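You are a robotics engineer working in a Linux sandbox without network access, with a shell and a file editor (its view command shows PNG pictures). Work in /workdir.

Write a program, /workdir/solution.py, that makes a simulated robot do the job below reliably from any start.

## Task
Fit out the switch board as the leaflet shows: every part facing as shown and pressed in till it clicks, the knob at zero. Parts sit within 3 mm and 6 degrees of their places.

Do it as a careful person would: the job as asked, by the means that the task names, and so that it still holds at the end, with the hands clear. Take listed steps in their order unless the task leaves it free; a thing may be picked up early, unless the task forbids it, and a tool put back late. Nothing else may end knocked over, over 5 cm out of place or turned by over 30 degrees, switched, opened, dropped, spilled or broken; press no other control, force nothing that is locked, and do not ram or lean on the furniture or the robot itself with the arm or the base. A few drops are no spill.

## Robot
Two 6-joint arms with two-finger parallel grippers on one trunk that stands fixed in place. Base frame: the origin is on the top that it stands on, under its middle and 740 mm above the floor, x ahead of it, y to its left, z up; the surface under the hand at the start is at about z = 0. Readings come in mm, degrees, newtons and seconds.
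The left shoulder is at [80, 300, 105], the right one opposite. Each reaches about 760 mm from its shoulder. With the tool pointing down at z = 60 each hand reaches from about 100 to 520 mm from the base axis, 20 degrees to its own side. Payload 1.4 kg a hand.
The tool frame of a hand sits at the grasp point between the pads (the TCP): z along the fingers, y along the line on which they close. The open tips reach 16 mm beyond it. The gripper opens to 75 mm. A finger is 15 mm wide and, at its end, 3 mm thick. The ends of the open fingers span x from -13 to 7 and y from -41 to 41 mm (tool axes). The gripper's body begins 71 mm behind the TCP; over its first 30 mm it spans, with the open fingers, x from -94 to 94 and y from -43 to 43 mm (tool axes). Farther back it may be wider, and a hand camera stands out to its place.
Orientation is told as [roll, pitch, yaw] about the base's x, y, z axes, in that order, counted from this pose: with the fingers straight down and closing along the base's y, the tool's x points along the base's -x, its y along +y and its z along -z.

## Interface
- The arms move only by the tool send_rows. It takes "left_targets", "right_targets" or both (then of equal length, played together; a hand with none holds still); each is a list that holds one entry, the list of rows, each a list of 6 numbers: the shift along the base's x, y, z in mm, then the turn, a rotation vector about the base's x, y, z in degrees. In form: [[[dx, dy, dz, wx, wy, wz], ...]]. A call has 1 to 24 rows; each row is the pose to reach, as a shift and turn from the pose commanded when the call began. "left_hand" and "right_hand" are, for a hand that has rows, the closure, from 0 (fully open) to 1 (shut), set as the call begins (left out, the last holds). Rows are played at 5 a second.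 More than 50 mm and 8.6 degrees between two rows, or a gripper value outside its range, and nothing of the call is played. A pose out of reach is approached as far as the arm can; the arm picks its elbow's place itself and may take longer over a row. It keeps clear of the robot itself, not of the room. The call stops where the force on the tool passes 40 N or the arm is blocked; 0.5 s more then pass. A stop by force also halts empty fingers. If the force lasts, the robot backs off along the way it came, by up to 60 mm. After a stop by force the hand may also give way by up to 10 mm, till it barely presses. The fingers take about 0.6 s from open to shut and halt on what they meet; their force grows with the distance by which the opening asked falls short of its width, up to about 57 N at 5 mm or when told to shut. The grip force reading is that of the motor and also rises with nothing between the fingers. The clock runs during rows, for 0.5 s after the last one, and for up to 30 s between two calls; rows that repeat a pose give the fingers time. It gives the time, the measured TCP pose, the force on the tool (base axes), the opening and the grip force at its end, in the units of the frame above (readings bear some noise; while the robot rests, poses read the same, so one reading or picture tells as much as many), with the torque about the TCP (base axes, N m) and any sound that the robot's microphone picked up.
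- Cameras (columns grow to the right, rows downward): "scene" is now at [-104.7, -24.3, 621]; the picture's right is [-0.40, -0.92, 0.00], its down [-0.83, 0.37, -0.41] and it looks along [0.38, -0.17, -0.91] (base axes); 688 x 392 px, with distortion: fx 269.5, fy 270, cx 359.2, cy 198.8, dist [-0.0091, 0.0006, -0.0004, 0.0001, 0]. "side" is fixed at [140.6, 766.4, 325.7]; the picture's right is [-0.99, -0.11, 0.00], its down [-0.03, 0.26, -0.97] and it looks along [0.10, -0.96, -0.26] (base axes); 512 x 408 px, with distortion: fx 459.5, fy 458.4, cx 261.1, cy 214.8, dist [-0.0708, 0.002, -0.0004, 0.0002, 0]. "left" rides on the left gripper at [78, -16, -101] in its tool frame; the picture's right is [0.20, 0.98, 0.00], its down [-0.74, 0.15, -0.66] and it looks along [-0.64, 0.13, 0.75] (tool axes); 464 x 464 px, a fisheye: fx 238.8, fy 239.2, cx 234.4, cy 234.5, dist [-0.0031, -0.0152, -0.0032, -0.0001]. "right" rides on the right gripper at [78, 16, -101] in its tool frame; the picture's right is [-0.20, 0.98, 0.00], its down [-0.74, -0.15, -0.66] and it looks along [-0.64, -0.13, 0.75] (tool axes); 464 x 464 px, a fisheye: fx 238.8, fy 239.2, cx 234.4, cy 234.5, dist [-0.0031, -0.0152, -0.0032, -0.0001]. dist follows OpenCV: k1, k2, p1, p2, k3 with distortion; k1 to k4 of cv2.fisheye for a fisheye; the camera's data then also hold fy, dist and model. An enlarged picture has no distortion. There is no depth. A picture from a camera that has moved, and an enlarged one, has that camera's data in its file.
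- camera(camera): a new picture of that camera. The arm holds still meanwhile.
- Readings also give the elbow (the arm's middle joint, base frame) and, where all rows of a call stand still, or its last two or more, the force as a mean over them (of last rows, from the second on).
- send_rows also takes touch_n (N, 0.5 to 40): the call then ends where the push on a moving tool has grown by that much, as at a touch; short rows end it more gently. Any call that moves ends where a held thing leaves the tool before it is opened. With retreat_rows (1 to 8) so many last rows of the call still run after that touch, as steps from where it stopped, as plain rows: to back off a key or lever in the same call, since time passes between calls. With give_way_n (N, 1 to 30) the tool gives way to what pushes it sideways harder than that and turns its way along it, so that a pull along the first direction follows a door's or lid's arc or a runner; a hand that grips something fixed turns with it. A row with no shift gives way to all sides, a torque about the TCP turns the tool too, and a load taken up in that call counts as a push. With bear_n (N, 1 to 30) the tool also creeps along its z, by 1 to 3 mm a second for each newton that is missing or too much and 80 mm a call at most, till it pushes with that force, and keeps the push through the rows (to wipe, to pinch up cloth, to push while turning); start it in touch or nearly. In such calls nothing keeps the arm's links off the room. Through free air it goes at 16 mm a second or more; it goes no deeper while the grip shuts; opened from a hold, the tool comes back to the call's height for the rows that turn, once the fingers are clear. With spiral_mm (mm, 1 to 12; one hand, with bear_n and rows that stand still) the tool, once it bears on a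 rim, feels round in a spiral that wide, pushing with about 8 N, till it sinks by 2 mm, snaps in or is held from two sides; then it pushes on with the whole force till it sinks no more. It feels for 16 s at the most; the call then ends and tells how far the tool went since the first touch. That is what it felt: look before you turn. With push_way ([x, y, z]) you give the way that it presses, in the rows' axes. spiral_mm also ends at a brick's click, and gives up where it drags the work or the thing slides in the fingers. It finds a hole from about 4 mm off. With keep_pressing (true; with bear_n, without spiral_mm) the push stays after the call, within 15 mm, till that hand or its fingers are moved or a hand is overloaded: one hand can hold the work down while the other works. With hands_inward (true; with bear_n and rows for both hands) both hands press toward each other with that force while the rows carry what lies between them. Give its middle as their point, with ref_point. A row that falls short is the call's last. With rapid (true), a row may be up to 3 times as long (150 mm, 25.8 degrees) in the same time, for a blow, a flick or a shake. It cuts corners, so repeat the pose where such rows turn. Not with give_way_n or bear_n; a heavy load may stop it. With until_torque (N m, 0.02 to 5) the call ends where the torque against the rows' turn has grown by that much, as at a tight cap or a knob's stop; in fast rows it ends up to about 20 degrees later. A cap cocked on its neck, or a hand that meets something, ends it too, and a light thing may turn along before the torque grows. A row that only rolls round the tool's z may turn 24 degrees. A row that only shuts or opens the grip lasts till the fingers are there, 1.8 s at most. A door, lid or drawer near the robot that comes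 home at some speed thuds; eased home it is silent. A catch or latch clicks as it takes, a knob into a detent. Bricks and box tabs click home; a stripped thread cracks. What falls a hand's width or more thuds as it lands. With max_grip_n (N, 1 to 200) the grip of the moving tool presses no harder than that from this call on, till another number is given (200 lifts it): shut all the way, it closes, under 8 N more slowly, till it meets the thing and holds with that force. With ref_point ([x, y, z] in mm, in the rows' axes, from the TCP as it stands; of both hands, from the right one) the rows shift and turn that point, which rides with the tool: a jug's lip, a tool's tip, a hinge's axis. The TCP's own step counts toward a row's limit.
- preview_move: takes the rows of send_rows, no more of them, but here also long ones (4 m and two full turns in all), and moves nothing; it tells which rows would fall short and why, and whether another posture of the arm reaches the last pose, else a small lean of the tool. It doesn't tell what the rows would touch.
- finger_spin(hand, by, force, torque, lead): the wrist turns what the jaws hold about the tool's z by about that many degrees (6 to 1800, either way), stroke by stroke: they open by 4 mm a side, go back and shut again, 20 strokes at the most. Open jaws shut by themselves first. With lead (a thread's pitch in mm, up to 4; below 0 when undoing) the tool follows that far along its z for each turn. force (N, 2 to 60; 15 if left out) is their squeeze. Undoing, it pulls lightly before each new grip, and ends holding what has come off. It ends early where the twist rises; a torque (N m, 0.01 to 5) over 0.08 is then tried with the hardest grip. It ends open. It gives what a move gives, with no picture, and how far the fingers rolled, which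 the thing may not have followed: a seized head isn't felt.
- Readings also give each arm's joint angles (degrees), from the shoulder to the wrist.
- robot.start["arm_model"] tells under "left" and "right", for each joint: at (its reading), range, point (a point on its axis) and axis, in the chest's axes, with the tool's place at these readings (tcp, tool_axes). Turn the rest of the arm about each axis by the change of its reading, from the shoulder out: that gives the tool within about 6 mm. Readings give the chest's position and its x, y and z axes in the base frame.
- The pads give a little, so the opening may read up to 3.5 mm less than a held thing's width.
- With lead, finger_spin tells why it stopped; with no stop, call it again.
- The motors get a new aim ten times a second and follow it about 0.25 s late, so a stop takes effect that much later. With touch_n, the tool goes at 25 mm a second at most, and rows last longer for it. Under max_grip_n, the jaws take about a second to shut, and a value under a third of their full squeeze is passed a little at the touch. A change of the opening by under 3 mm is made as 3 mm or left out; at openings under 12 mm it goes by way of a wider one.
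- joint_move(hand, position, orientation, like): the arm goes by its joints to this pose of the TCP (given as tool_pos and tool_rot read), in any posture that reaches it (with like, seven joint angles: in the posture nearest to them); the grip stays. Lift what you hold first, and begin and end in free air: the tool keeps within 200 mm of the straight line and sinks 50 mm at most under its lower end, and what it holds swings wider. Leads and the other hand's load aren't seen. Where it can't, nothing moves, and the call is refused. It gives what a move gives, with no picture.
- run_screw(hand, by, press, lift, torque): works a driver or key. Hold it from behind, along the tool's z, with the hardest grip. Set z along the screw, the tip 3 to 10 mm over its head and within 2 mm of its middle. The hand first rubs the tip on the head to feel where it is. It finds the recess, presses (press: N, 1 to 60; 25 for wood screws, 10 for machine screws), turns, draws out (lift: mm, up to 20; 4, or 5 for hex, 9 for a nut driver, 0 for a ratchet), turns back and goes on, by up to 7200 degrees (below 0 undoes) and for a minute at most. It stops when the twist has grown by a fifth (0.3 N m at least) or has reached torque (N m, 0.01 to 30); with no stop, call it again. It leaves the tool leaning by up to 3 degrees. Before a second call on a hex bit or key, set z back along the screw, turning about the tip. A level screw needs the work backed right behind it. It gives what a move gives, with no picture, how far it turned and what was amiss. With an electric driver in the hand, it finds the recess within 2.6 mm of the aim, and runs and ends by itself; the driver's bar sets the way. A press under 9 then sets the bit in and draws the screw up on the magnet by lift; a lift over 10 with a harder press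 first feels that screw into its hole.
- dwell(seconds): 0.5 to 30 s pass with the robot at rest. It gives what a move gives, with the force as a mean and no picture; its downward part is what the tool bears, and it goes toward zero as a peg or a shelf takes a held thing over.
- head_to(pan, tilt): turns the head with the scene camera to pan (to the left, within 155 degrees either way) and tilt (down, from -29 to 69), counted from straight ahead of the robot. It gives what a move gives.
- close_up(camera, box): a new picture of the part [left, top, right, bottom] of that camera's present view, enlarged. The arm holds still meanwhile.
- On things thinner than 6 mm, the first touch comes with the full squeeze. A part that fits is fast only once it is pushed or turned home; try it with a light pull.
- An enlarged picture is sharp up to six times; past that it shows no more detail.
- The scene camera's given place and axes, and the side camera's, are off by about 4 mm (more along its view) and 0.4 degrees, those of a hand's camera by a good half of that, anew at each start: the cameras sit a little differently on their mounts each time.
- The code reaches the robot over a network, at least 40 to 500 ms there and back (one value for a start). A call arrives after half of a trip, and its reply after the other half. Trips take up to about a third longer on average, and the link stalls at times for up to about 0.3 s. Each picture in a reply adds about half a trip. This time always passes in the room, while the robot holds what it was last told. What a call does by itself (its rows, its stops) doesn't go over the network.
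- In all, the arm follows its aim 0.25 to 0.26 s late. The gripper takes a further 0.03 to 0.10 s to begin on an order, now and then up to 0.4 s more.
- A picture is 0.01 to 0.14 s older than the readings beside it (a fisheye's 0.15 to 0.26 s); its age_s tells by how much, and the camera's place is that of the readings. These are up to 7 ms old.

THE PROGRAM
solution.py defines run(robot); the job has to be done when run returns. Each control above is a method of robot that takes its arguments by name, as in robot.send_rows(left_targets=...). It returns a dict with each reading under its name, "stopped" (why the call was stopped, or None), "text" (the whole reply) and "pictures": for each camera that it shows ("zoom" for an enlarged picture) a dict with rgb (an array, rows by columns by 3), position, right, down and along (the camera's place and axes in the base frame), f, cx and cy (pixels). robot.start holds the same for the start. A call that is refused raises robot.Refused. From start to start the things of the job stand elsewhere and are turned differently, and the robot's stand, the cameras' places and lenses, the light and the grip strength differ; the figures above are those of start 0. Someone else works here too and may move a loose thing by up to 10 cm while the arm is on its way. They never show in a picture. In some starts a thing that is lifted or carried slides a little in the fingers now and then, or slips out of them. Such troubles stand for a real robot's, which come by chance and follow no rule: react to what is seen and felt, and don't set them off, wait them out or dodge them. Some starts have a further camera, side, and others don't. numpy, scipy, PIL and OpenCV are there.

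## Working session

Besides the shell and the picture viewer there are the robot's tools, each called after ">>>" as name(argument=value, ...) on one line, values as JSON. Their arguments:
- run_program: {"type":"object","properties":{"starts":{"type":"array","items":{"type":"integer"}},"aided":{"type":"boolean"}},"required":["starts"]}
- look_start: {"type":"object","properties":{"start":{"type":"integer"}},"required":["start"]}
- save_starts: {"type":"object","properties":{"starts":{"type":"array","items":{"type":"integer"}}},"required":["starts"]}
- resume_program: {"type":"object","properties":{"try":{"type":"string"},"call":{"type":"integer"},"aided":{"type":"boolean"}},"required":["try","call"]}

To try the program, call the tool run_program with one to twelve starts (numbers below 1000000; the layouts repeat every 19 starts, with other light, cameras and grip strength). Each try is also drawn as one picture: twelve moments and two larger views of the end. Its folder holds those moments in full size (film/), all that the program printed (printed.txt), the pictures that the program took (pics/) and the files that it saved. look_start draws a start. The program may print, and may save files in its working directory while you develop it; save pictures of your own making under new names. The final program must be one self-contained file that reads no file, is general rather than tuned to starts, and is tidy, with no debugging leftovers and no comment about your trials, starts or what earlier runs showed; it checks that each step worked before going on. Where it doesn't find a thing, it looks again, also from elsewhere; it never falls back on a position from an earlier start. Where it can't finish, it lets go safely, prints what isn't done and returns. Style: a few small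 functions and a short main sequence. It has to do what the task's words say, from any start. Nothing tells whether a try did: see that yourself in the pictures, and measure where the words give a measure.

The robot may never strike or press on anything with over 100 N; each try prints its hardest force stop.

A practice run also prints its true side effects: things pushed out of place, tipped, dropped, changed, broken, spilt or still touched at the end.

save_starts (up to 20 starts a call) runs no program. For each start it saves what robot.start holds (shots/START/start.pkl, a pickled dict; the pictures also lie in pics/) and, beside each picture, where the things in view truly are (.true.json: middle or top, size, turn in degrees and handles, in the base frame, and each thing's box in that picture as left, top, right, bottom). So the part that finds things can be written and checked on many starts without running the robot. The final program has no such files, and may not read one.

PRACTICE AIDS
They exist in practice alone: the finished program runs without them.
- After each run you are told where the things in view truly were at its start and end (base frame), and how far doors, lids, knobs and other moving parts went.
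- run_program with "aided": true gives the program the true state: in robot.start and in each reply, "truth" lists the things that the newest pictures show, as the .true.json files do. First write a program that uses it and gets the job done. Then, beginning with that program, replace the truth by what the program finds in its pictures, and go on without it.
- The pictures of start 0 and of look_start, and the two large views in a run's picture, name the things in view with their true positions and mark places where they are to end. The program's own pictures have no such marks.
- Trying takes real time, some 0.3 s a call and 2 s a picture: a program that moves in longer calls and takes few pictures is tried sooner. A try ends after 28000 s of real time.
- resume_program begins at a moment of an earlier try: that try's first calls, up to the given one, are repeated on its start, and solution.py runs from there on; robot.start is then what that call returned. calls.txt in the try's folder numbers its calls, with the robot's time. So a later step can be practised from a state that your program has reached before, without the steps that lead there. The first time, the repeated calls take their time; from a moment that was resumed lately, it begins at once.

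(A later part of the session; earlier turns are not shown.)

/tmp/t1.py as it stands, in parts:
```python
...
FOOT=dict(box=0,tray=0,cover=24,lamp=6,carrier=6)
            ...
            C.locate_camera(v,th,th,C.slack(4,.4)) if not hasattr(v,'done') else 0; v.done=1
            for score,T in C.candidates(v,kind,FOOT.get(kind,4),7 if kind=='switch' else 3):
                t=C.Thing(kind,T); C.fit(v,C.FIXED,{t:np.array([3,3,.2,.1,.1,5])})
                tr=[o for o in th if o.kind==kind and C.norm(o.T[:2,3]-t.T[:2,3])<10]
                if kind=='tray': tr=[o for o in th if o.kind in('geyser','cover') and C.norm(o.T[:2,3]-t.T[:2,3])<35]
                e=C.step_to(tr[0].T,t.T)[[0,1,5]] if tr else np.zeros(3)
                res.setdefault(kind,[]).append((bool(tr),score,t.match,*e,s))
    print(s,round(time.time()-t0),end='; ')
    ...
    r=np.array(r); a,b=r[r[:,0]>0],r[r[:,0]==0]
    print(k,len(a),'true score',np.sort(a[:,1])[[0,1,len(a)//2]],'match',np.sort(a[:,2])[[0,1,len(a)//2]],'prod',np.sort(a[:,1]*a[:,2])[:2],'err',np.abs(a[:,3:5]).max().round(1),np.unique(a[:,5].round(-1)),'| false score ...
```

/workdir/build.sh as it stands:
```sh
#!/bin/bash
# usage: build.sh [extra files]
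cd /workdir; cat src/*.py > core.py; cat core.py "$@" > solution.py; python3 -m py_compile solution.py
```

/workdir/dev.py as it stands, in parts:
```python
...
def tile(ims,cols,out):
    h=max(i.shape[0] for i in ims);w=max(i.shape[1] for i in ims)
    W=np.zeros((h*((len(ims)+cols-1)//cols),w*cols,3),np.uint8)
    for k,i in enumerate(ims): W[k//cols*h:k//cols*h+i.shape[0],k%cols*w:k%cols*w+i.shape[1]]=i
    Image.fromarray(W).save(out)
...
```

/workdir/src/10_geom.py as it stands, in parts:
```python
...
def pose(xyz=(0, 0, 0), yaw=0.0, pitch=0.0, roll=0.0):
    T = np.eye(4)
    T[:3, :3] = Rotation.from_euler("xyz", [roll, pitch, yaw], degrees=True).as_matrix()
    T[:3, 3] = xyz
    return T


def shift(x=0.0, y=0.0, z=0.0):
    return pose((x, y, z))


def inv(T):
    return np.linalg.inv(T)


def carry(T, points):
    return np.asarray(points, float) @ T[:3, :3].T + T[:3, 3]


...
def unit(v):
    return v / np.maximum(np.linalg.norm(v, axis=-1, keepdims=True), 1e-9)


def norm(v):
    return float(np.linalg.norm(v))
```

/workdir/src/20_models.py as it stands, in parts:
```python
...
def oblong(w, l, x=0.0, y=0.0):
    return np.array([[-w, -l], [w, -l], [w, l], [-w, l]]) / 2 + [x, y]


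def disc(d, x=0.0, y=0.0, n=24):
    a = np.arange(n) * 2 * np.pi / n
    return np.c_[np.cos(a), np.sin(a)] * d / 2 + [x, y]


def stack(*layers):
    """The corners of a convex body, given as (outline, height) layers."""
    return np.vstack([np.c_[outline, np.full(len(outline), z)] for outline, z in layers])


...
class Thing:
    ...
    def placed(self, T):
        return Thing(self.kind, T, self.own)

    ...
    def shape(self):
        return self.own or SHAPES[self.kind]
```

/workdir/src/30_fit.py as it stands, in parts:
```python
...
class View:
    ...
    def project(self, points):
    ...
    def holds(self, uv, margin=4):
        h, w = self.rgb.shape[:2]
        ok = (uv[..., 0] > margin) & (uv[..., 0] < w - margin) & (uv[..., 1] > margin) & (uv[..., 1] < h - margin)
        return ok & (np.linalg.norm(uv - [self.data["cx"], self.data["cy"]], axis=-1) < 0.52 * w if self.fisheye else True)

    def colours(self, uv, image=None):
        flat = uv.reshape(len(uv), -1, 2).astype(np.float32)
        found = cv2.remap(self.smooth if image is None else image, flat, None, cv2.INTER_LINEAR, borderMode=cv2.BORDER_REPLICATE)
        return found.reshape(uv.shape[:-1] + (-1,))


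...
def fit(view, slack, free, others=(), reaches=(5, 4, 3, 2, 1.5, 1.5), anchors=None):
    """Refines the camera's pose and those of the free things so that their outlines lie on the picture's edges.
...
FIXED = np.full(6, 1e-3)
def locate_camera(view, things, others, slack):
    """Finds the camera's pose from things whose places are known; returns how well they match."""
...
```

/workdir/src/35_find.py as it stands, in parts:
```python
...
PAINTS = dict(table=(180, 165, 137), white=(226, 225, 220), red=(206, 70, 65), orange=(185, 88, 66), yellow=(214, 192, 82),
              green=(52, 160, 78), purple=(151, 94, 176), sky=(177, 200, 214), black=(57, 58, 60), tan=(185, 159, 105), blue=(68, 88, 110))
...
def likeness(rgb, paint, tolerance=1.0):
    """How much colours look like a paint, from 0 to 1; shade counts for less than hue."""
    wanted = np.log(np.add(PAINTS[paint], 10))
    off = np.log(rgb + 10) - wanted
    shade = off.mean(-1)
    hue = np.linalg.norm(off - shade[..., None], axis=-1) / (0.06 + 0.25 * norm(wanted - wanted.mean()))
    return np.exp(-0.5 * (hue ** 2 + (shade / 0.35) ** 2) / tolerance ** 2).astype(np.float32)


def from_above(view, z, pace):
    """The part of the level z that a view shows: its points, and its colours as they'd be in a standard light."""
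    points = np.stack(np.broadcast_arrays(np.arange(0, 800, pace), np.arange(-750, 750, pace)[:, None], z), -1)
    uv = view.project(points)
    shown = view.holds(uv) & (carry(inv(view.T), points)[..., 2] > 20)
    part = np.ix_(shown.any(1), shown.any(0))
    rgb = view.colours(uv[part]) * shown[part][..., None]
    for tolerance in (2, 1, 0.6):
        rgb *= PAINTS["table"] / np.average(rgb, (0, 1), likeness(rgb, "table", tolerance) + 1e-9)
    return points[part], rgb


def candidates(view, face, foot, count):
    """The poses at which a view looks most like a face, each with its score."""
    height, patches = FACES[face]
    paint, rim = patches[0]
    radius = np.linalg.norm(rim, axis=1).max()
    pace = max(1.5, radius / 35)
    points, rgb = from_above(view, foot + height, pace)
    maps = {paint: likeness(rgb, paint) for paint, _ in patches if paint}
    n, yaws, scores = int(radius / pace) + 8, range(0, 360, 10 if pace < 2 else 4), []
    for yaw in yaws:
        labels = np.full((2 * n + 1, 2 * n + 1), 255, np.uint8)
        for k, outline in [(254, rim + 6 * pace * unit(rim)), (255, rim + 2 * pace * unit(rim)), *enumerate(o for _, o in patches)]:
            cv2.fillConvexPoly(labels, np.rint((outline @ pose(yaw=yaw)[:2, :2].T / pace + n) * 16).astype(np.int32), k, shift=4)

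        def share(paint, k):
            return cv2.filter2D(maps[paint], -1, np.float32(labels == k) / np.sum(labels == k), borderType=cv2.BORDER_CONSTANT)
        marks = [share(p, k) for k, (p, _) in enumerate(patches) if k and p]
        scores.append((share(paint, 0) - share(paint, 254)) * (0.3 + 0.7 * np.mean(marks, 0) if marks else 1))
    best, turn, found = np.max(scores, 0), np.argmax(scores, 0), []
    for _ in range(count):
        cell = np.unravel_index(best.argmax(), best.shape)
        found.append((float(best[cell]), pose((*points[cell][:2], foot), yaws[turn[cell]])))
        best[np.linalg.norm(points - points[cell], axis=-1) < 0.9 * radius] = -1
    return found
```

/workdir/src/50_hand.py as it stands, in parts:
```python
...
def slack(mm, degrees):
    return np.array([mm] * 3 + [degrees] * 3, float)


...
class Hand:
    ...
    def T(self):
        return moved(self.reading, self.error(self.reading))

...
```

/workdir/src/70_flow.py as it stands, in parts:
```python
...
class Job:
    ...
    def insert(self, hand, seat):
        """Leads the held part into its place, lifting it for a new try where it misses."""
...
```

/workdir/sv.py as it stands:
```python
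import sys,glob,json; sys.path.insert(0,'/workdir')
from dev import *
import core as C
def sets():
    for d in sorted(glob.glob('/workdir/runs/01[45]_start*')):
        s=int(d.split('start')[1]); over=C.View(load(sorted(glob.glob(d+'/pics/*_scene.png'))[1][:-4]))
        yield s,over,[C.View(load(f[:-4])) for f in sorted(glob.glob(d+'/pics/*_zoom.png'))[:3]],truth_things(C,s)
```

View /workdir/pics/m1.png

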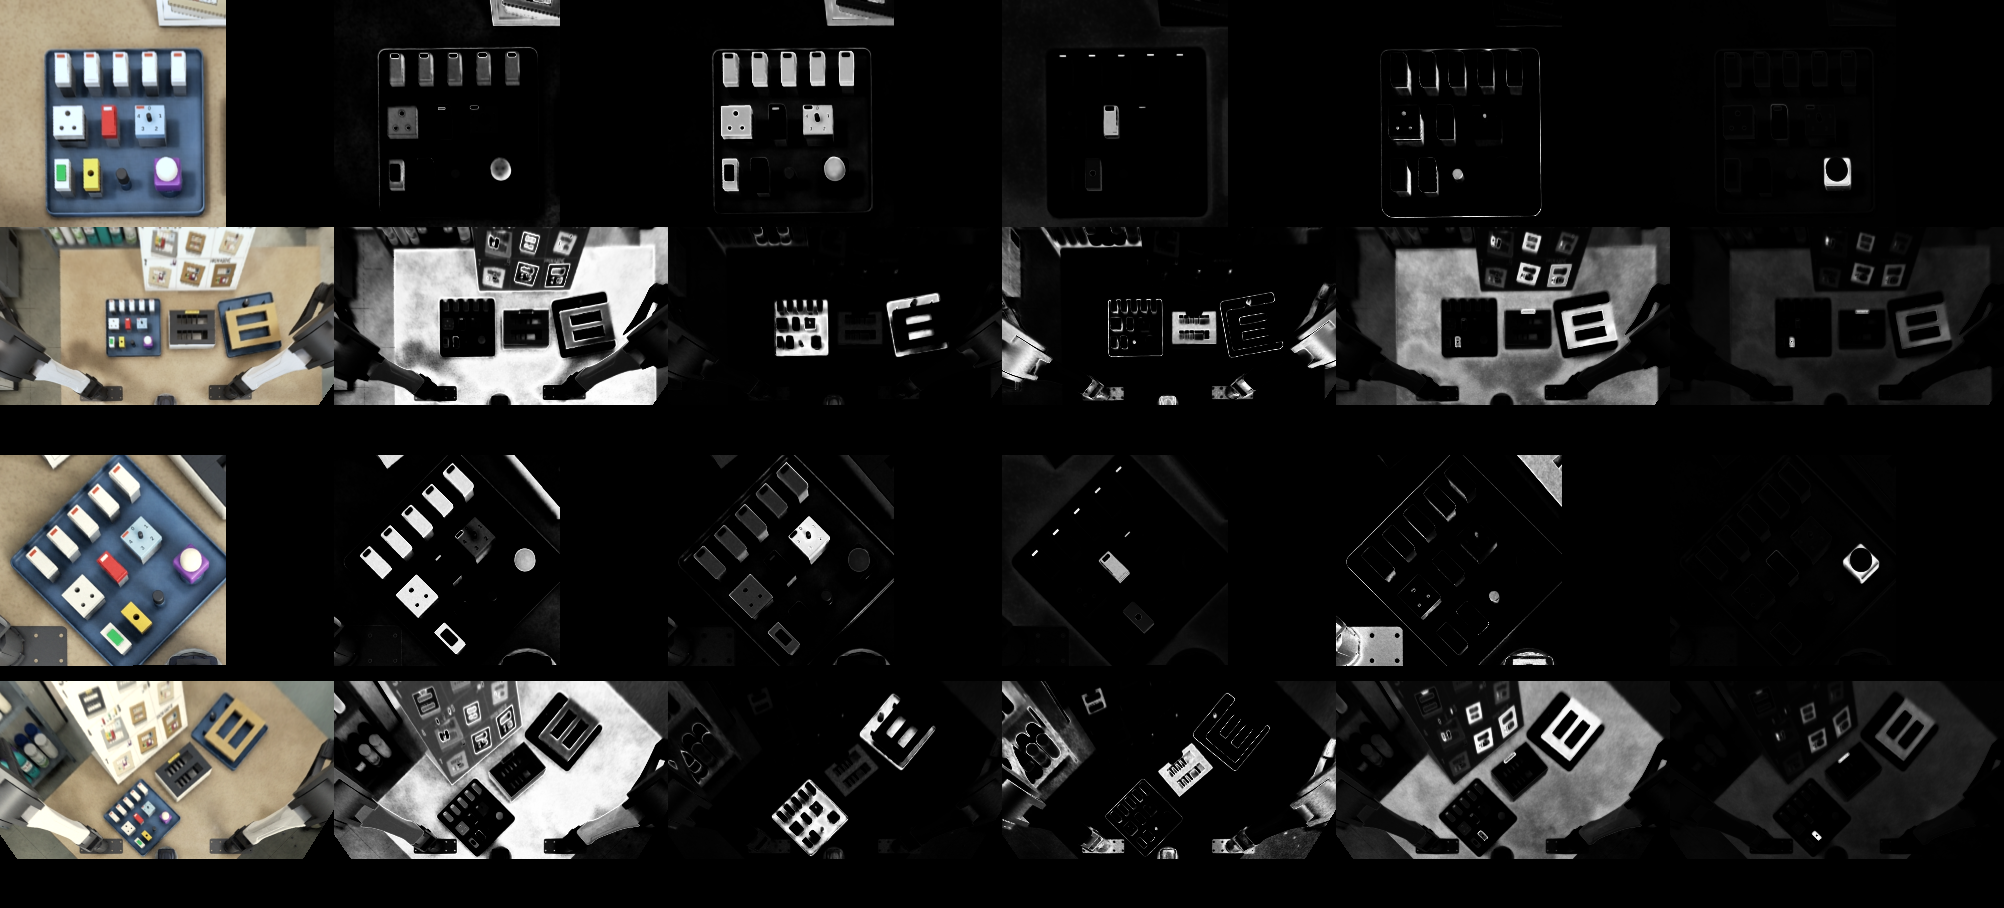

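```bash
cd /workdir && python3 - <<'E'
p='src/35_find.py'; s=open(p).read()
s=s.replace('''    for tolerance in (2, 1, 0.6):
        rgb *= PAINTS["table"] / np.average(rgb, (0, 1), likeness(rgb, "table", tolerance) + 1e-9)
''','''    for tolerance in (1.5, 1, 0.7):
        sample = rgb[::3, ::3].reshape(-1, 3)
        weights = {paint: likeness(sample, paint, tolerance) for paint in ("table", "white", "blue")}
        rgb *= np.exp(np.mean([w @ np.log(PAINTS[paint] / (sample + 1)) / (w.sum() + 20) for paint, w in weights.items()], 0))
''')
s=s.replace("(0.06 + 0.25 * norm","(0.08 + 0.22 * norm")
s=s.replace("maps = {paint: likeness(rgb, paint) for paint, _ in patches if paint}","maps = {p: likeness(rgb, p, 1 if p == paint else 1.6) for p, _ in patches if p}")
s=s.replace("(0.3 + 0.7 * np.mean(marks, 0) if marks else 1)","(np.mean(marks, 0) if marks else 1)")
open(p,'w').write(s)
E
./build.sh; sed -i 's/C.fit(v,C.FIXED,{t:np.array(\[3,3,.2,.1,.1,5\])})/C.fit(v,C.FIXED,{t:np.array([3,3,.2,.1,.1,5])},reaches=(7,6,5,4,3,2,1.5,1.5))/' /tmp/t1.py; python3 /tmp/t1.py
```

```text
0 20; 26 22; 7 17; 1 26; 10 16; 12 20; 13 22; 15 26; 2 19; 3 22; 4 23; 5 15; 6 18; 8 23; 9 17; 
box 15 true score [0.1  0.11 0.19] match [0.57 0.65 0.72] prod [0.08 0.08] err 2.2 [-0.] | false score 0.1 match 0.26 prod 0.02
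tray 30 true score [0.23 0.29 0.41] match [0.37 0.38 0.56] prod [0.12 0.15] err 26.2 [-180.   90.  180.] | false score 0.27 match 0.62 prod 0.12
cover 15 true score [0.19 0.2  0.22] match [0.68 0.69 0.83] prod [0.14 0.14] err 2.8 [-180.  180.] | false score 0.09 match 0.51 prod 0.04
switch 51 true score [0.08 0.08 0.19] match [0.7  0.71 0.85] prod [0.07 0.07] err 0.4 [-0.] | false score 0.31 match 0.45 prod 0.11
geyser 15 true score [0.29 0.29 0.34] match [0.72 0.74 0.79] prod [0.21 0.24] err 0.4 [-0.] | false score 0.18 match 0.31 prod 0.05
pilot 15 true score [0.22 0.23 0.43] match [0.82 0.83 0.87] prod [0.18 0.2 ] err 0.2 [-180.  180.] | false score 0.06 match 0.42 prod 0.02
fuse 15 true score [0.57 0.58 0.79] match [0.72 0.75 0.88] prod [0.41 0.48] err 0.3 [-180.  180.] | false score 0.32 match 0.41 prod 0.12
socket 13 true score [0.16 0.2  0.25] match [0.78 0.82 0.87] prod [0.14 0.16] err 0.4 [0.] | false score 0.22 match 0.38 prod 0.05
regulator 13 true score [0.14 0.14 0.18] match [0.66 0.74 0.83] prod [0.11 0.12] err 0.7 [-0.] | false score 0.23 match 0.52 prod 0.06
lamp 15 true score [0.29 0.31 0.38] match [0.68 0.73 0.81] prod [0.21 0.24] err 1.2 [-180.   90.  180.] | false score 0.1 match 0.51 prod 0.04
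carrier 12 true score [0.31 0.37 0.6 ] match [0.66 0.67 0.74] prod [0.27 0.29] err 0.5 [100. 110.] | false score 0.77 match 0.79 prod 0.29
knob 9 true score [0.2  0.2  0.23] match [0.75 0.75 0.78] prod [0.15 0.16] err 0.9 [-0.] | false score 0.38 match 0.48 prod 0.12
```

```bash
cd /workdir && cat > src/35_find.py <<'E'
# ---------------------------------------------------------------- finding things by their colours

PAINTS = dict(table=(180, 165, 137), blue=(68, 88, 110), white=(226, 225, 220), sky=(177, 200, 214), red=(195, 82, 68),
              yellow=(214, 192, 82), green=(52, 160, 78), purple=(151, 94, 176), black=(57, 58, 60), tan=(185, 159, 105))

# The height of a thing's face above its foot, and the patches of paint on that face, each painted over those before.
FACES = dict(
    box=(38, [("black", oblong(200, 150)), (None, oblong(140, 116)), ("yellow", oblong(56, 8, 0, 66))]),
    board=(46, [("tan", oblong(220, 170)), (None, oblong(140, 116)), ("white", oblong(86, 36, -22, 34)), ("red", oblong(16, 36, -11, -34))]),
    tray=(14, [("blue", oblong(243, 255)), (None, oblong(215, 227))]),
    cover=(8, [("tan", oblong(220, 170)), ("blue", oblong(134, 44, 0, 34)), ("blue", oblong(134, 44, 0, -34))]),
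    switch=(36, [("white", oblong(20, 42)), ("red", oblong(11, 3, 0, 14))]),
    geyser=(36, [("red", oblong(20, 42)), ("white", oblong(11, 3, 0, 14))]),
    pilot=(35, [("white", oblong(20, 42)), ("green", oblong(12, 22))]),
    fuse=(33, [("yellow", oblong(20, 42)), (None, disc(10))]),
    socket=(33, [("white", oblong(43, 43)), ("black", disc(6, 0, 11)), ("black", disc(4, -9.5, -11)), ("black", disc(4, 9.5, -11))]),
    regulator=(33, [("sky", oblong(43, 43)), (None, disc(16)), ("red", oblong(11, 3, -14, 19))]),
    lamp=(35, [("purple", oblong(39, 41)), (None, disc(36)), ("white", disc(16))]),
    carrier=(29, [("black", disc(15))]),
    knob=(17, [("black", disc(25)), ("white", oblong(1, 9, 0, 7))]))


def likeness(rgb, paint, tolerance=1.0):
    """How much colours look like a paint, from 0 to 1; shade counts for less than hue."""
    wanted = np.log(np.add(PAINTS[paint], 10))
    off = np.log(rgb + 10) - wanted
    shade = off.mean(-1)
    hue = np.linalg.norm(off - shade[..., None], axis=-1) / (0.06 + 0.25 * norm(wanted - wanted.mean()))
    return np.exp(-0.5 * (hue ** 2 + (shade / 0.4) ** 2) / tolerance ** 2).astype(np.float32)


def from_above(view, z, pace):
    """The points of the level z that a view shows, and for each paint how likely they are to bear it."""
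    points = np.stack(np.broadcast_arrays(np.arange(0, 800, pace), np.arange(-750, 750, pace)[:, None], z), -1)
    uv = view.project(points)
    shown = view.holds(uv) & (carry(inv(view.T), points)[..., 2] > 20)
    part = np.ix_(shown.any(1), shown.any(0))
    rgb = view.colours(uv[part])
    for tolerance in (1.5, 1, 0.7):
        sample = rgb[shown[part]][::7]
        weights = {paint: likeness(sample, paint, tolerance) for paint in ("table", "white", "blue")}
        rgb *= np.exp(np.mean([w @ np.log(PAINTS[paint] / (sample + 1)) / (w.sum() + 20) for paint, w in weights.items()], 0))
    maps = {paint: likeness(rgb, paint) * shown[part] for paint in PAINTS}
    total = sum(maps.values()) + 1e-3
    return points[part], {paint: m / total for paint, m in maps.items()}


def candidates(view, face, foot, count):
    """The poses at which a view looks most like a face on a tray or the table, each with its score."""
    height, patches = FACES[face]
    paint, rim = patches[0]
    radius = np.linalg.norm(rim, axis=1).max()
    pace = max(1.5, radius / 40)
    points, maps = from_above(view, foot + height, pace)
    maps["ground"] = sum(maps[p] for p in ("table", "tan", "blue") if p != paint)
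    layers = [("ground", rim + 9 * pace * unit(rim)), (None, rim + 2 * pace * unit(rim))] + patches
    n, yaws, scores = int(radius / pace) + 10, range(0, 360, 10 if pace < 2 else 4), []
    for yaw in yaws:
        labels = np.full((2 * n + 1, 2 * n + 1), 255, np.uint8)
        for k, (_, outline) in enumerate(layers):
            cv2.fillConvexPoly(labels, np.rint((outline @ pose(yaw=yaw)[:2, :2].T / pace + n) * 16).astype(np.int32), k, shift=4)
        ground, body, *marks = [cv2.filter2D(maps[p], -1, np.float32(labels == k) / np.sum(labels == k), borderType=cv2.BORDER_CONSTANT)
                                for k, (p, _) in enumerate(layers) if p]
        scores.append(ground * body * (np.mean(marks, 0) if marks else body))
    best, turn, found = np.max(scores, 0), np.argmax(scores, 0), []
    for _ in range(count):
        cell = np.unravel_index(best.argmax(), best.shape)
        found.append((float(best[cell]), pose((*points[cell][:2], foot), yaws[turn[cell]])))
        best[np.linalg.norm(points - points[cell], axis=-1) < 0.9 * radius] = -1
    return found


E
./build.sh; python3 /tmp/t1.py; cat > /tmp/t2.py <<'E'
import sys; sys.path.insert(0,'/workdir')
from sv import *
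ims=[]
for s,over,zs,th in sets():
    if s not in(2,13,10,0): continue
    for v,z in ((zs[1],39),(zs[2],21),(over,20)):
        p,m=C.from_above(v,z,1.5 if z>20 else 3)
        rgb=sum(m[k][...,None]*np.array(C.PAINTS[k] if k!='tan' else (255,140,0)) for k in m)
        ims+=[np.ascontiguousarray(np.rot90(np.clip(rgb,0,255).astype(np.uint8)))[:,::-1][-380:,:560]]
tile(ims,3,'pics/m1.png')
E
python3 /tmp/t2.py
```

```text
0 17; 26 17; 7 14; 1 20; 10 14; 12 16; 13 22; 15 23; 2 17; 3 19; 4 18; 5 12; 6 19; 8 20; 9 14; 
box 14 true score [0.02 0.02 0.07] match [0.57 0.65 0.72] prod [0.02 0.02] err 2.2 [-0.] | false score 0.05 match 0.31 prod 0.01
tray 30 true score [0.16 0.18 0.38] match [0.36 0.37 0.57] prod [0.09 0.09] err 26.6 [-180.  -90.   90.  180.] | false score 0.08 match 0.37 prod 0.03
cover 14 true score [0.13 0.14 0.18] match [0.68 0.69 0.83] prod [0.09 0.12] err 2.8 [-180.  180.] | false score 0.17 match 0.73 prod 0.12
switch 71 true score [0.07 0.07 0.12] match [0.7  0.71 0.86] prod [0.06 0.06] err 0.4 [-0.] | false score 0.2 match 0.45 prod 0.08
geyser 15 true score [0.21 0.22 0.25] match [0.71 0.74 0.78] prod [0.16 0.17] err 0.4 [-0.] | false score 0.11 match 0.37 prod 0.03
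pilot 15 true score [0.19 0.23 0.28] match [0.82 0.83 0.87] prod [0.16 0.2 ] err 0.2 [-180.  180.] | false score 0.02 match 0.42 prod 0.01
fuse 15 true score [0.32 0.36 0.5 ] match [0.72 0.75 0.88] prod [0.28 0.28] err 0.3 [-180.  180.] | false score 0.14 match 0.39 prod 0.05
socket 6 true score [0.09 0.1  0.17] match [0.78 0.87 0.88] prod [0.08 0.09] err 0.3 [-0.] | false score 0.14 match 0.4 prod 0.03
regulator 14 true score [0.09 0.1  0.21] match [0.66 0.77 0.85] prod [0.07 0.08] err 0.7 [0.] | false score 0.18 match 0.49 prod 0.05
lamp 15 true score [0.31 0.34 0.4 ] match [0.38 0.77 0.81] prod [0.12 0.28] err 6.0 [-180.  180.] | false score 0.04 match 0.51 prod 0.02
carrier 14 true score [0.27 0.27 0.48] match [0.42 0.53 0.68] prod [0.18 0.19] err 8.2 [ 90. 100. 110.] | false score 0.55 match 0.59 prod 0.32
knob 10 true score [0.08 0.08 0.12] match [0.74 0.75 0.78] prod [0.06 0.06] err 0.9 [-10.  -0.] | false score 0.24 match 0.43 prod 0.08
```

View /workdir/pics/m1.png

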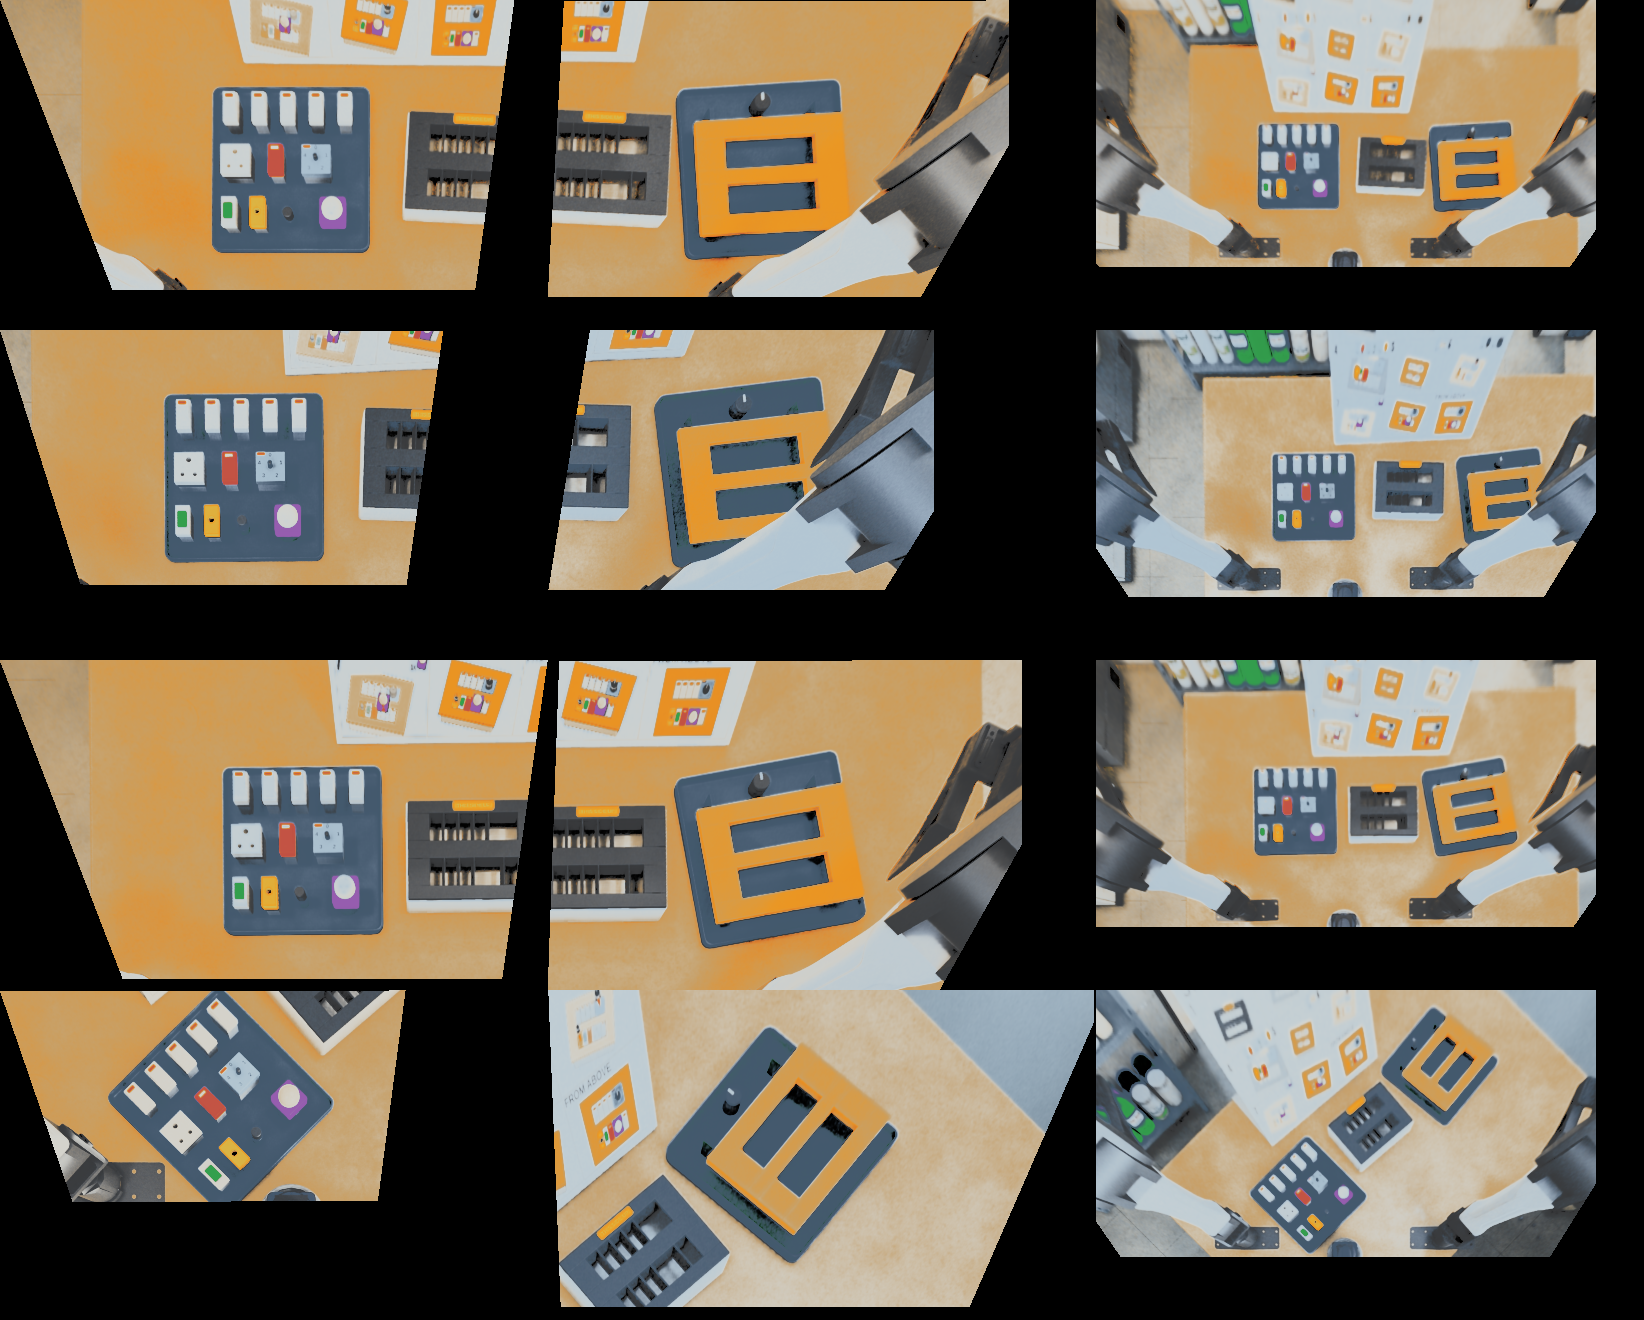

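```bash
cd /workdir && python3 - <<'E'
p='src/35_find.py'; s=open(p).read()
s=s[:s.index('def from_above')]+'''def from_above(view, z, pace):
    """The points of the level z that a view shows, and their colours as they would be in a standard light."""
    points = np.stack(np.broadcast_arrays(np.arange(0, 800, pace), np.arange(-750, 750, pace)[:, None], z), -1)
    uv = view.project(points)
    shown = view.holds(uv) & (carry(inv(view.T), points)[..., 2] > 20)
    part = np.ix_(shown.any(1), shown.any(0))
    rgb = view.colours(uv[part]) * shown[part][..., None]
    for tolerance in (1.5, 1, 0.7):
        sample = rgb[::3, ::3].reshape(-1, 3)
        weights = {paint: likeness(sample, paint, tolerance) for paint in ("table", "white", "blue")}
        rgb *= np.exp(np.mean([w @ np.log(PAINTS[paint] / (sample + 1)) / (w.sum() + 20) for paint, w in weights.items()], 0))
    return points[part], rgb


def masks(patches, T, size, pace):
    """The paint of each patch, with the cells that it covers in a grid when the face lies at pose T."""
    labels = np.zeros(size, np.uint8)
    for k, (_, outline) in enumerate(patches):
        cv2.fillConvexPoly(labels, np.rint(carry(T, stack((outline, 0)))[:, :2] * 16 / pace).astype(np.int32), k + 1, shift=4)
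    return [(paint, labels == k + 1) for k, (paint, _) in enumerate(patches) if paint]


def sightings(view, model, face, count):
    """Things like the model, at its height, that a view shows; each comes with how well its edges and paints agree."""
    (height, patches), foot = FACES[face], model.T[2, 3]
    paint, rim = patches[0]
    radius = np.linalg.norm(rim, axis=1).max()
    pace = max(1.5, radius / 40)
    points, rgb = from_above(view, foot + height, pace)
    maps = {p: likeness(rgb, p, 1.1 if p == paint else 1.6) for p, _ in patches if p}
    halo = [(paint, rim + 6 * pace * unit(rim)), (None, rim + 2 * pace * unit(rim))]
    n, yaws, scores = int(radius / pace) + 7, range(0, 360, 10 if pace < 2 else 4), []
    for yaw in yaws:
        around, body, *marks = [cv2.filter2D(maps[p], -1, np.float32(cells) / cells.sum(), borderType=cv2.BORDER_CONSTANT)
                                for p, cells in masks(halo + patches, pose((n * pace, n * pace, 0), yaw), (2 * n + 1,) * 2, pace)]
        scores.append((body - around) * (0.1 + np.mean(marks, 0) if marks else 1))
    best, turn = np.max(scores, 0), np.argmax(scores, 0)
    for _ in range(count):
        cell = np.unravel_index(best.argmax(), best.shape)
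        best[np.linalg.norm(points - points[cell], axis=-1) < 0.7 * radius] = -1
        thing = model.placed(pose((*points[cell][:2], foot), yaws[turn[cell]]))
        fit(view, FIXED, {thing: np.array([4, 4, 0.05, 0.02, 0.02, 5])}, reaches=(7, 6, 5, 4, 3, 2, 1.5, 1.5))
        painted = [likeness(np.median(rgb[cells], 0), p, 1.6) if cells.any() else 0
                   for p, cells in masks(patches, shift(*-points[0, 0]) @ thing.T, rgb.shape[:2], pace)]
        yield thing.match * min(painted), thing


'''
s=s.replace("(0.06 + 0.25 * norm","(0.08 + 0.2 * norm")
open(p,'w').write(s)
p='/tmp/t1.py'; s=open(p).read()
s=s.replace("for score,T in C.candidates(v,kind,FOOT.get(kind,4),7 if kind=='switch' else 3):","for score,t in C.sightings(v,C.Thing(kind,C.shift(z=FOOT.get(kind,4))),kind,12 if kind=='switch' else 8):")
s=s.replace("                t=C.Thing(kind,T); C.fit(v,C.FIXED,{t:np.array([3,3,.2,.1,.1,5])},reaches=(7,6,5,4,3,2,1.5,1.5))\n","")
s=s.replace("res.setdefault(kind,[]).append((bool(tr),score,t.match,*e,s))","res.setdefault(kind,[]).append((bool(tr),score,t.match,*e,s,*t.T[:2,3]))")
s=s[:s.index("    print(k,len(a)")]+"    print(k,len(a),'true',np.sort(a[:,1])[[0,1,2,len(a)//2]],a[a[:,1].argmin(),6],'match',np.sort(a[:,2])[[0,1,len(a)//2]],'err',np.abs(a[:,3:5]).max().round(1),np.unique(a[:,5].round(-1)),'| false',*b[np.argsort(-b[:,1])[:3]][:,[1,2,6,7,8]])\n"
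open(p,'w').write(s)
E
./build.sh; python3 /tmp/t1.py
```

```text
0 18; 26 17; 7 13; 1 19; 10 14; 12 17; 13 27; 15 23; 2 22; 3 28; 4 26; 5 20; 6 25; 8 26; 9 22; 
box 15 true [0.34 0.38 0.39 0.46] 1.0 match [0.57 0.65 0.72] err 2.2 [-0.] | false [   0.13    0.26   10.    287.96 -313.12] [   0.1     0.2     0.    286.67 -238.21] [   0.1     0.15    0.    325.66 -519.87]
tray 30 true [0.35 0.38 0.39 0.49] 9.0 match [0.37 0.39 0.54] err 24.2 [-180.  180.] | false [  0.29   0.3   26.   358.9  122.12] [  0.29   0.3   15.   360.66 168.66] [  0.27   0.28   7.   358.69 121.88]
cover 15 true [0.45 0.48 0.54 0.63] 5.0 match [0.68 0.68 0.83] err 2.7 [-180.  180.] | false [   0.25    0.41   10.    367.67 -524.21] [  0.25   0.42   8.   395.66  76.27] [   0.25    0.36    6.    250.97 -331.82]
switch 71 true [0.06 0.14 0.19 0.45] 8.0 match [0.31 0.7  0.85] err 8.1 [-0. 30.] | false [  0.33   0.41   1.   566.44 -34.71] [  0.3    0.38   2.   571.97 -38.01] [  0.28   0.33   9.   530.82 -90.33]
geyser 15 true [0.45 0.6  0.62 0.66] 26.0 match [0.72 0.74 0.78] err 0.4 [-0.] | false [  0.24   0.31   2.   164.17 111.13] [  0.2    0.32   0.   292.29 163.59] [  0.17   0.28   5.   292.16 163.33]
pilot 15 true [0.58 0.6  0.63 0.76] 8.0 match [0.82 0.83 0.87] err 0.2 [-180.  180.] | false [  0.2    0.28   3.   292.84 390.32] [  0.15   0.22   9.   291.57 389.4 ] [  0.13   0.25   4.   240.45 388.71]
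fuse 15 true [0.6  0.68 0.71 0.85] 10.0 match [0.72 0.75 0.88] err 0.3 [-180.  180.] | false [  0.34   0.35   4.   351.88  22.06] [  0.33   0.35  15.   410.39  12.95] [  0.33   0.35  15.   410.29  13.24]
socket 15 true [0.31 0.35 0.38 0.48] 0.0 match [0.78 0.8  0.87] err 0.4 [-0.] | false [  0.29   0.4    3.   338.06 374.75] [  0.26   0.43  15.   338.1  374.38] [  0.25   0.41   5.   288.16 225.17]
regulator 15 true [0.14 0.2  0.2  0.32] 6.0 match [0.66 0.74 0.83] err 0.7 [-0.] | false [  0.41   0.57  26.   439.45 145.07] [  0.41   0.55  15.   440.02 195.63] [  0.4    0.55   7.   439.78 145.11]
lamp 15 true [0.54 0.57 0.62 0.7 ] 8.0 match [0.74 0.77 0.81] err 1.2 [-180.   90.  180.] | false [  0.17   0.22   7.   281.15 187.65] [   0.12    0.46   13.    569.03 -254.65] [   0.12    0.43    8.    566.59 -122.11]
carrier 23 true [0.29 0.3  0.34 0.62] 5.0 match [0.39 0.5  0.7 ] err 8.3 [ 40.  90. 100.] | false [   0.66    0.81    8.    132.78 -341.86] [   0.57    0.61   10.    124.48 -330.7 ] [   0.57    0.63   15.    127.21 -335.52]
knob 13 true [0.19 0.39 0.45 0.48] 0.0 match [0.67 0.75 0.78] err 0.9 [ 0. 50.] | false [  0.34   0.41   4.   254.96  42.53] [  0.33   0.38   3.   320.17  16.95] [  0.33   0.37   9.   381.73  19.75]
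```

```bash
cd /workdir && cat > /tmp/t3.py <<'E'
import sys; sys.path.insert(0,'/workdir')
from sv import *
np.set_printoptions(precision=0,suppress=True,linewidth=200)
R={}
for s,over,zs,th in sets():
    for v in zs: C.locate_camera(v,th,th,C.slack(4,.4))
    for t in th:
        v=zs[0] if t.kind=='box' else zs[2] if t.kind in('cover','knob') else zs[1]
        C.fit(v,C.FIXED,{t:np.array([2,2,.05,.02,.02,2])})
        h,pa=C.FACES[t.kind]; pace=1.5
        pts,rgb=C.from_above(v,t.T[2,3]+h,pace)
        for k,(p,c) in enumerate(C.masks(pa,C.shift(*-pts[0,0])@t.T,rgb.shape[:2],pace)):
            if c.any(): R.setdefault((t.kind,k,p),[]).append(np.median(rgb[c],0))
for k,v in R.items():
    v=np.array(v); m=np.median(v,0); C.PAINTS['x']=m
    print(k,m,v.min(0),v.max(0),'%.2f %.2f'%(C.likeness(v,k[2],1.6).min(),C.likeness(v,'x',1.6).min()))
E
python3 /tmp/t3.py
```

```text
('box', 0, 'black') [75. 80. 84.] [70. 74. 76.] [82. 85. 94.] 0.72 0.94
('box', 1, 'yellow') [239. 227. 117.] [220. 216. 108.] [273. 252. 124.] 0.81 0.95
('switch', 0, 'white') [268. 277. 286.] [250. 262. 255.] [287. 294. 311.] 0.68 0.91
('switch', 1, 'red') [221. 141. 127.] [206. 102.  82.] [258. 198. 193.] 0.16 0.52
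('regulator', 0, 'sky') [204. 241. 269.] [184. 226. 257.] [213. 254. 292.] 0.77 0.96
('regulator', 1, 'red') [209. 142. 140.] [201. 123. 115.] [223. 175. 186.] 0.18 0.76
('socket', 0, 'white') [263. 272. 277.] [250. 260. 259.] [272. 289. 308.] 0.67 0.92
('socket', 1, 'black') [108. 112. 109.] [83. 82. 80.] [141. 139. 132.] 0.42 0.88
('socket', 2, 'black') [111. 109. 114.] [91. 91. 91.] [141. 147. 157.] 0.41 0.84
('socket', 3, 'black') [115. 118. 120.] [70. 70. 68.] [145. 146. 152.] 0.41 0.72
('fuse', 0, 'yellow') [248. 231. 102.] [225. 195.  73.] [274. 263. 130.] 0.82 0.88
('pilot', 0, 'white') [229. 245. 252.] [193. 207. 207.] [262. 279. 286.] 0.67 0.90
('pilot', 1, 'green') [ 66. 201. 105.] [ 51. 164.  78.] [ 81. 233. 132.] 0.79 0.92
('geyser', 0, 'red') [237.  85.  84.] [211.  59.  56.] [250.  91.  89.] 0.76 0.82
('geyser', 1, 'white') [278. 259. 265.] [243. 204. 210.] [293. 284. 305.] 0.58 0.75
('cover', 0, 'tan') [225. 208. 153.] [200. 183. 129.] [245. 222. 172.] 0.68 0.95
('cover', 1, 'blue') [65. 83. 94.] [42. 60. 70.] [ 77.  93. 119.] 0.65 0.55
('cover', 2, 'blue') [62. 84. 98.] [33. 46. 56.] [ 73.  93. 119.] 0.65 0.64
('knob', 0, 'black') [73. 78. 88.] [57. 67. 81.] [83. 87. 95.] 0.36 0.80
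('knob', 1, 'white') [251. 265. 285.] [213. 232. 259.] [304. 325. 346.] 0.47 0.92
('carrier', 0, 'black') [69. 74. 84.] [42. 45. 47.] [85. 89. 97.] 0.69 0.74
('lamp', 0, 'purple') [142.  99. 185.] [121.  78. 163.] [148. 114. 198.] 0.86 0.92
('lamp', 1, 'white') [278. 288. 290.] [254. 274. 271.] [294. 302. 316.] 0.69 0.90
```

```bash
cd /workdir && python3 - <<'E'
p='src/35_find.py'; s=open(p).read()
a=s.index('    for tolerance in (1.5, 1, 0.7):'); b=s.index('    return points[part], rgb')
s=s[:a]+'''    for tolerance, share in ((2.5, 45), (0.8, 70), (0.7, 70)):
        bare = rgb[::3, ::3][likeness(rgb[::3, ::3], "table", tolerance) > 0.6]
        rgb *= PAINTS["table"] / np.percentile(bare, share, axis=0) if len(bare) else 1
'''+s[b:]
open(p,'w').write(s)
E
./build.sh; python3 /tmp/t3.py
```

```text
('box', 0, 'black') [68. 70. 73.] [64. 67. 68.] [76. 77. 78.] 0.91 0.96
('box', 1, 'yellow') [217. 200. 101.] [200. 193.  95.] [244. 225. 107.] 0.86 0.97
('switch', 0, 'white') [237. 242. 250.] [226. 227. 216.] [255. 266. 282.] 0.72 0.81
('switch', 1, 'red') [196. 123. 110.] [185.  95.  78.] [226. 176. 175.] 0.23 0.64
('regulator', 0, 'sky') [182. 210. 230.] [162. 199. 215.] [192. 229. 264.] 0.81 0.90
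('regulator', 1, 'red') [185. 121. 118.] [175. 109. 101.] [204. 153. 163.] 0.24 0.78
('socket', 0, 'white') [234. 239. 239.] [218. 221. 214.] [249. 262. 277.] 0.77 0.89
('socket', 1, 'black') [99. 99. 95.] [71. 69. 65.] [133. 133. 131.] 0.49 0.86
('socket', 2, 'black') [101. 100.  99.] [78. 76. 74.] [133. 134. 132.] 0.49 0.87
('socket', 3, 'black') [105. 106. 104.] [63. 61. 58.] [137. 139. 138.] 0.47 0.71
('fuse', 0, 'yellow') [216. 195.  82.] [197. 171.  63.] [251. 240. 117.] 0.86 0.85
('pilot', 0, 'white') [204. 212. 209.] [171. 176. 167.] [238. 249. 253.] 0.78 0.90
('pilot', 1, 'green') [ 58. 173.  87.] [ 45. 142.  67.] [ 73. 208. 115.] 0.88 0.94
('geyser', 0, 'red') [209.  74.  71.] [185.  52.  50.] [228.  82.  79.] 0.74 0.86
('geyser', 1, 'white') [247. 229. 224.] [220. 180. 183.] [266. 254. 269.] 0.51 0.77
('cover', 0, 'tan') [198. 176. 122.] [180. 156. 109.] [215. 192. 139.] 0.89 0.97
('cover', 1, 'blue') [58. 72. 75.] [38. 50. 54.] [69. 79. 96.] 0.44 0.55
('cover', 2, 'blue') [56. 71. 78.] [29. 39. 47.] [64. 78. 96.] 0.44 0.62
('knob', 0, 'black') [65. 67. 71.] [55. 60. 66.] [74. 75. 77.] 0.82 0.89
('knob', 1, 'white') [218. 221. 224.] [190. 199. 208.] [251. 266. 276.] 0.69 0.85
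('carrier', 0, 'black') [61. 63. 68.] [37. 39. 41.] [77. 80. 87.] 0.83 0.81
('lamp', 0, 'purple') [126.  91. 161.] [104.  68. 131.] [135.  97. 177.] 0.86 0.86
('lamp', 1, 'white') [247. 250. 252.] [227. 228. 223.] [265. 278. 287.] 0.74 0.81
```

```bash
cd /workdir && python3 - <<'E'
p='src/35_find.py'; s=open(p).read()
a=s.index('PAINTS ='); b=s.index('def likeness')
s=s[:a]+'''PAINTS = dict(table=(180, 165, 137), blue=(64, 81, 98), white=(232, 235, 235), sky=(181, 210, 230), red=(208, 72, 69),
              orange=(192, 112, 102), yellow=(216, 197, 91), green=(58, 173, 87), purple=(126, 91, 161), black=(64, 66, 70),
              hole=(90, 90, 88), tan=(197, 175, 121))

# The height of a thing's face above its foot, and the patches of paint on that face, each painted over those before.
FACES = dict(
    box=(38, [("black", oblong(200, 150)), (None, oblong(140, 116)), ("yellow", oblong(56, 8, 0, 66))]),
    board=(46, [("tan", oblong(220, 170)), (None, oblong(140, 116)), ("white", oblong(86, 36, -22, 34)), ("red", oblong(16, 36, -11, -34))]),
    tray=(14, [("blue", oblong(243, 255)), (None, oblong(215, 227))]),
    cover=(8, [("tan", oblong(220, 170)), ("blue", oblong(134, 44, 0, 34)), ("blue", oblong(134, 44, 0, -34))]),
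    switch=(37.4, [("white", oblong(20, 42)), ("orange", oblong(10, 2, 0, 14.2))]),
    geyser=(37.4, [("red", oblong(20, 42)), ("white", oblong(10, 2, 0, 14.2))]),
    pilot=(35, [("white", oblong(20, 42)), ("green", oblong(12, 22))]),
    fuse=(33, [("yellow", oblong(20, 42)), (None, disc(10))]),
    socket=(33, [("white", oblong(43, 43)), ("hole", disc(5, 0, 11)), ("hole", disc(3.5, -9.5, -11)), ("hole", disc(3.5, 9.5, -11))]),
    regulator=(33, [("sky", oblong(43, 43)), (None, disc(16)), ("orange", oblong(10, 2, -13.8, 19.3))]),
    lamp=(35, [("purple", oblong(39, 41)), (None, disc(36)), ("white", disc(16))]),
    carrier=(29, [("black", disc(15))]),
    knob=(17, [("black", disc(25)), ("white", oblong(1, 9, 0, 7))]))


'''+s[b:]
s=s.replace("for p, cells in masks(patches, shift(*-points[0, 0]) @ thing.T, rgb.shape[:2], pace)]","for p, cells in masks(patches, shift(*-points[0, 0]) @ thing.T, rgb.shape[:2], pace)]")
open(p,'w').write(s)
p='/tmp/t1.py'; s=open(p).read()
s=s.replace("                e=C.step_to","""                if not tr and kind not in('box','tray','cover') and (min(C.norm(t.T[:2,3]-o.T[:2,3]) for o in th if o.kind in('geyser','cover'))>220 or any(C.norm(t.T[:2,3]-o.T[:2,3])<18 for o in th)): continue
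                e=C.step_to""")
open(p,'w').write(s)
E
./build.sh; python3 /tmp/t1.py
```

```text
0 25; 26 25; 7 20; 1 29; 10 22; 12 24; 13 28; 15 28; 2 22; 3 26; 4 26; 5 20; 6 26; 8 27; 9 22; 
box 15 true [0.48 0.56 0.56 0.64] 1.0 match [0.57 0.65 0.72] err 2.2 [-0.] | false [   0.26    0.4    13.    376.64 -393.02] [   0.24    0.35    6.    381.06 -287.38] [   0.2     0.31   13.    333.61 -286.7 ]
tray 30 true [0.35 0.35 0.36 0.51] 12.0 match [0.36 0.37 0.56] err 24.2 [-180.  180.] | false [  0.29   0.31  26.   358.5  122.53] [  0.28   0.3   15.   360.65 168.61] [  0.27   0.28   7.   358.67 121.88]
cover 15 true [0.44 0.49 0.49 0.68] 5.0 match [0.68 0.68 0.83] err 2.7 [-180.  180.] | false [   0.41    0.48    2.    503.   -250.31] [   0.33    0.41    3.    416.76 -205.75] [   0.33    0.37    8.    279.22 -175.5 ]
switch 75 true [0.39 0.5  0.56 0.78] 2.0 match [0.7  0.71 0.85] err 0.4 [0.] | false [   0.19    0.29    8.    539.2  -180.13] [   0.19    0.28    4.    494.61 -153.59] [   0.18    0.34    1.    550.92 -167.89]
geyser 15 true [0.56 0.66 0.66 0.74] 2.0 match [0.72 0.74 0.79] err 0.4 [-0.] | false [  0.1    0.27   1.   341.25 263.25] [  0.1    0.3    7.   341.2  263.25] [  0.06   0.3   13.   341.12 163.19]
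pilot 15 true [0.73 0.75 0.76 0.8 ] 13.0 match [0.82 0.83 0.87] err 0.2 [-180.  180.] | false [  0.03   0.36  15.   341.91 374.63] [  0.02   0.27  13.   506.12  63.92] [   0.02    0.3     4.    139.53 -373.51]
fuse 15 true [0.69 0.71 0.74 0.79] 10.0 match [0.72 0.75 0.88] err 0.3 [-180.  180.] | false [  0.3    0.33   5.   215.36 202.23] [   0.29    0.41    0.    286.13 -372.1 ] [   0.27    0.39   10.    282.39 -456.67]
socket 15 true [0.64 0.68 0.76 0.78] 10.0 match [0.78 0.8  0.87] err 0.4 [-0.] | false [  0.3    0.38   7.   337.99 324.85] [  0.14   0.41   5.   288.16 225.17] [  0.13   0.25  13.   522.91  65.07]
regulator 15 true [0.45 0.48 0.59 0.75] 6.0 match [0.66 0.74 0.83] err 0.7 [-0.] | false [   0.17    0.26    4.    486.28 -148.57] [   0.17    0.27    1.    540.7  -210.67] [   0.15    0.24    9.    521.41 -132.72]
lamp 15 true [0.59 0.64 0.67 0.73] 7.0 match [0.68 0.68 0.8 ] err 1.2 [-180.   90.  180.] | false [  0.12   0.26  26.   298.04 172.45] [  0.09   0.23   5.   248.61  77.54] [  0.09   0.24  10.   248.08  22.7 ]
carrier 33 true [0.3  0.3  0.37 0.72] 7.0 match [0.39 0.5  0.74] err 8.3 [ 40.  90. 100. 110.] | false [   0.52    0.54    6.    430.93 -364.05] [   0.45    0.47    0.    395.37 -370.99] [   0.44    0.45   26.    450.27 -321.25]
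knob 16 true [0.08 0.66 0.66 0.76] 26.0 match [0.41 0.74 0.79] err 2.4 [-60. -10.  -0.] | false [  0.35   0.42  26.   420.93 326.69] [  0.35   0.36  15.   279.2  -62.39] [  0.34   0.39   8.   421.64 376.67]
```

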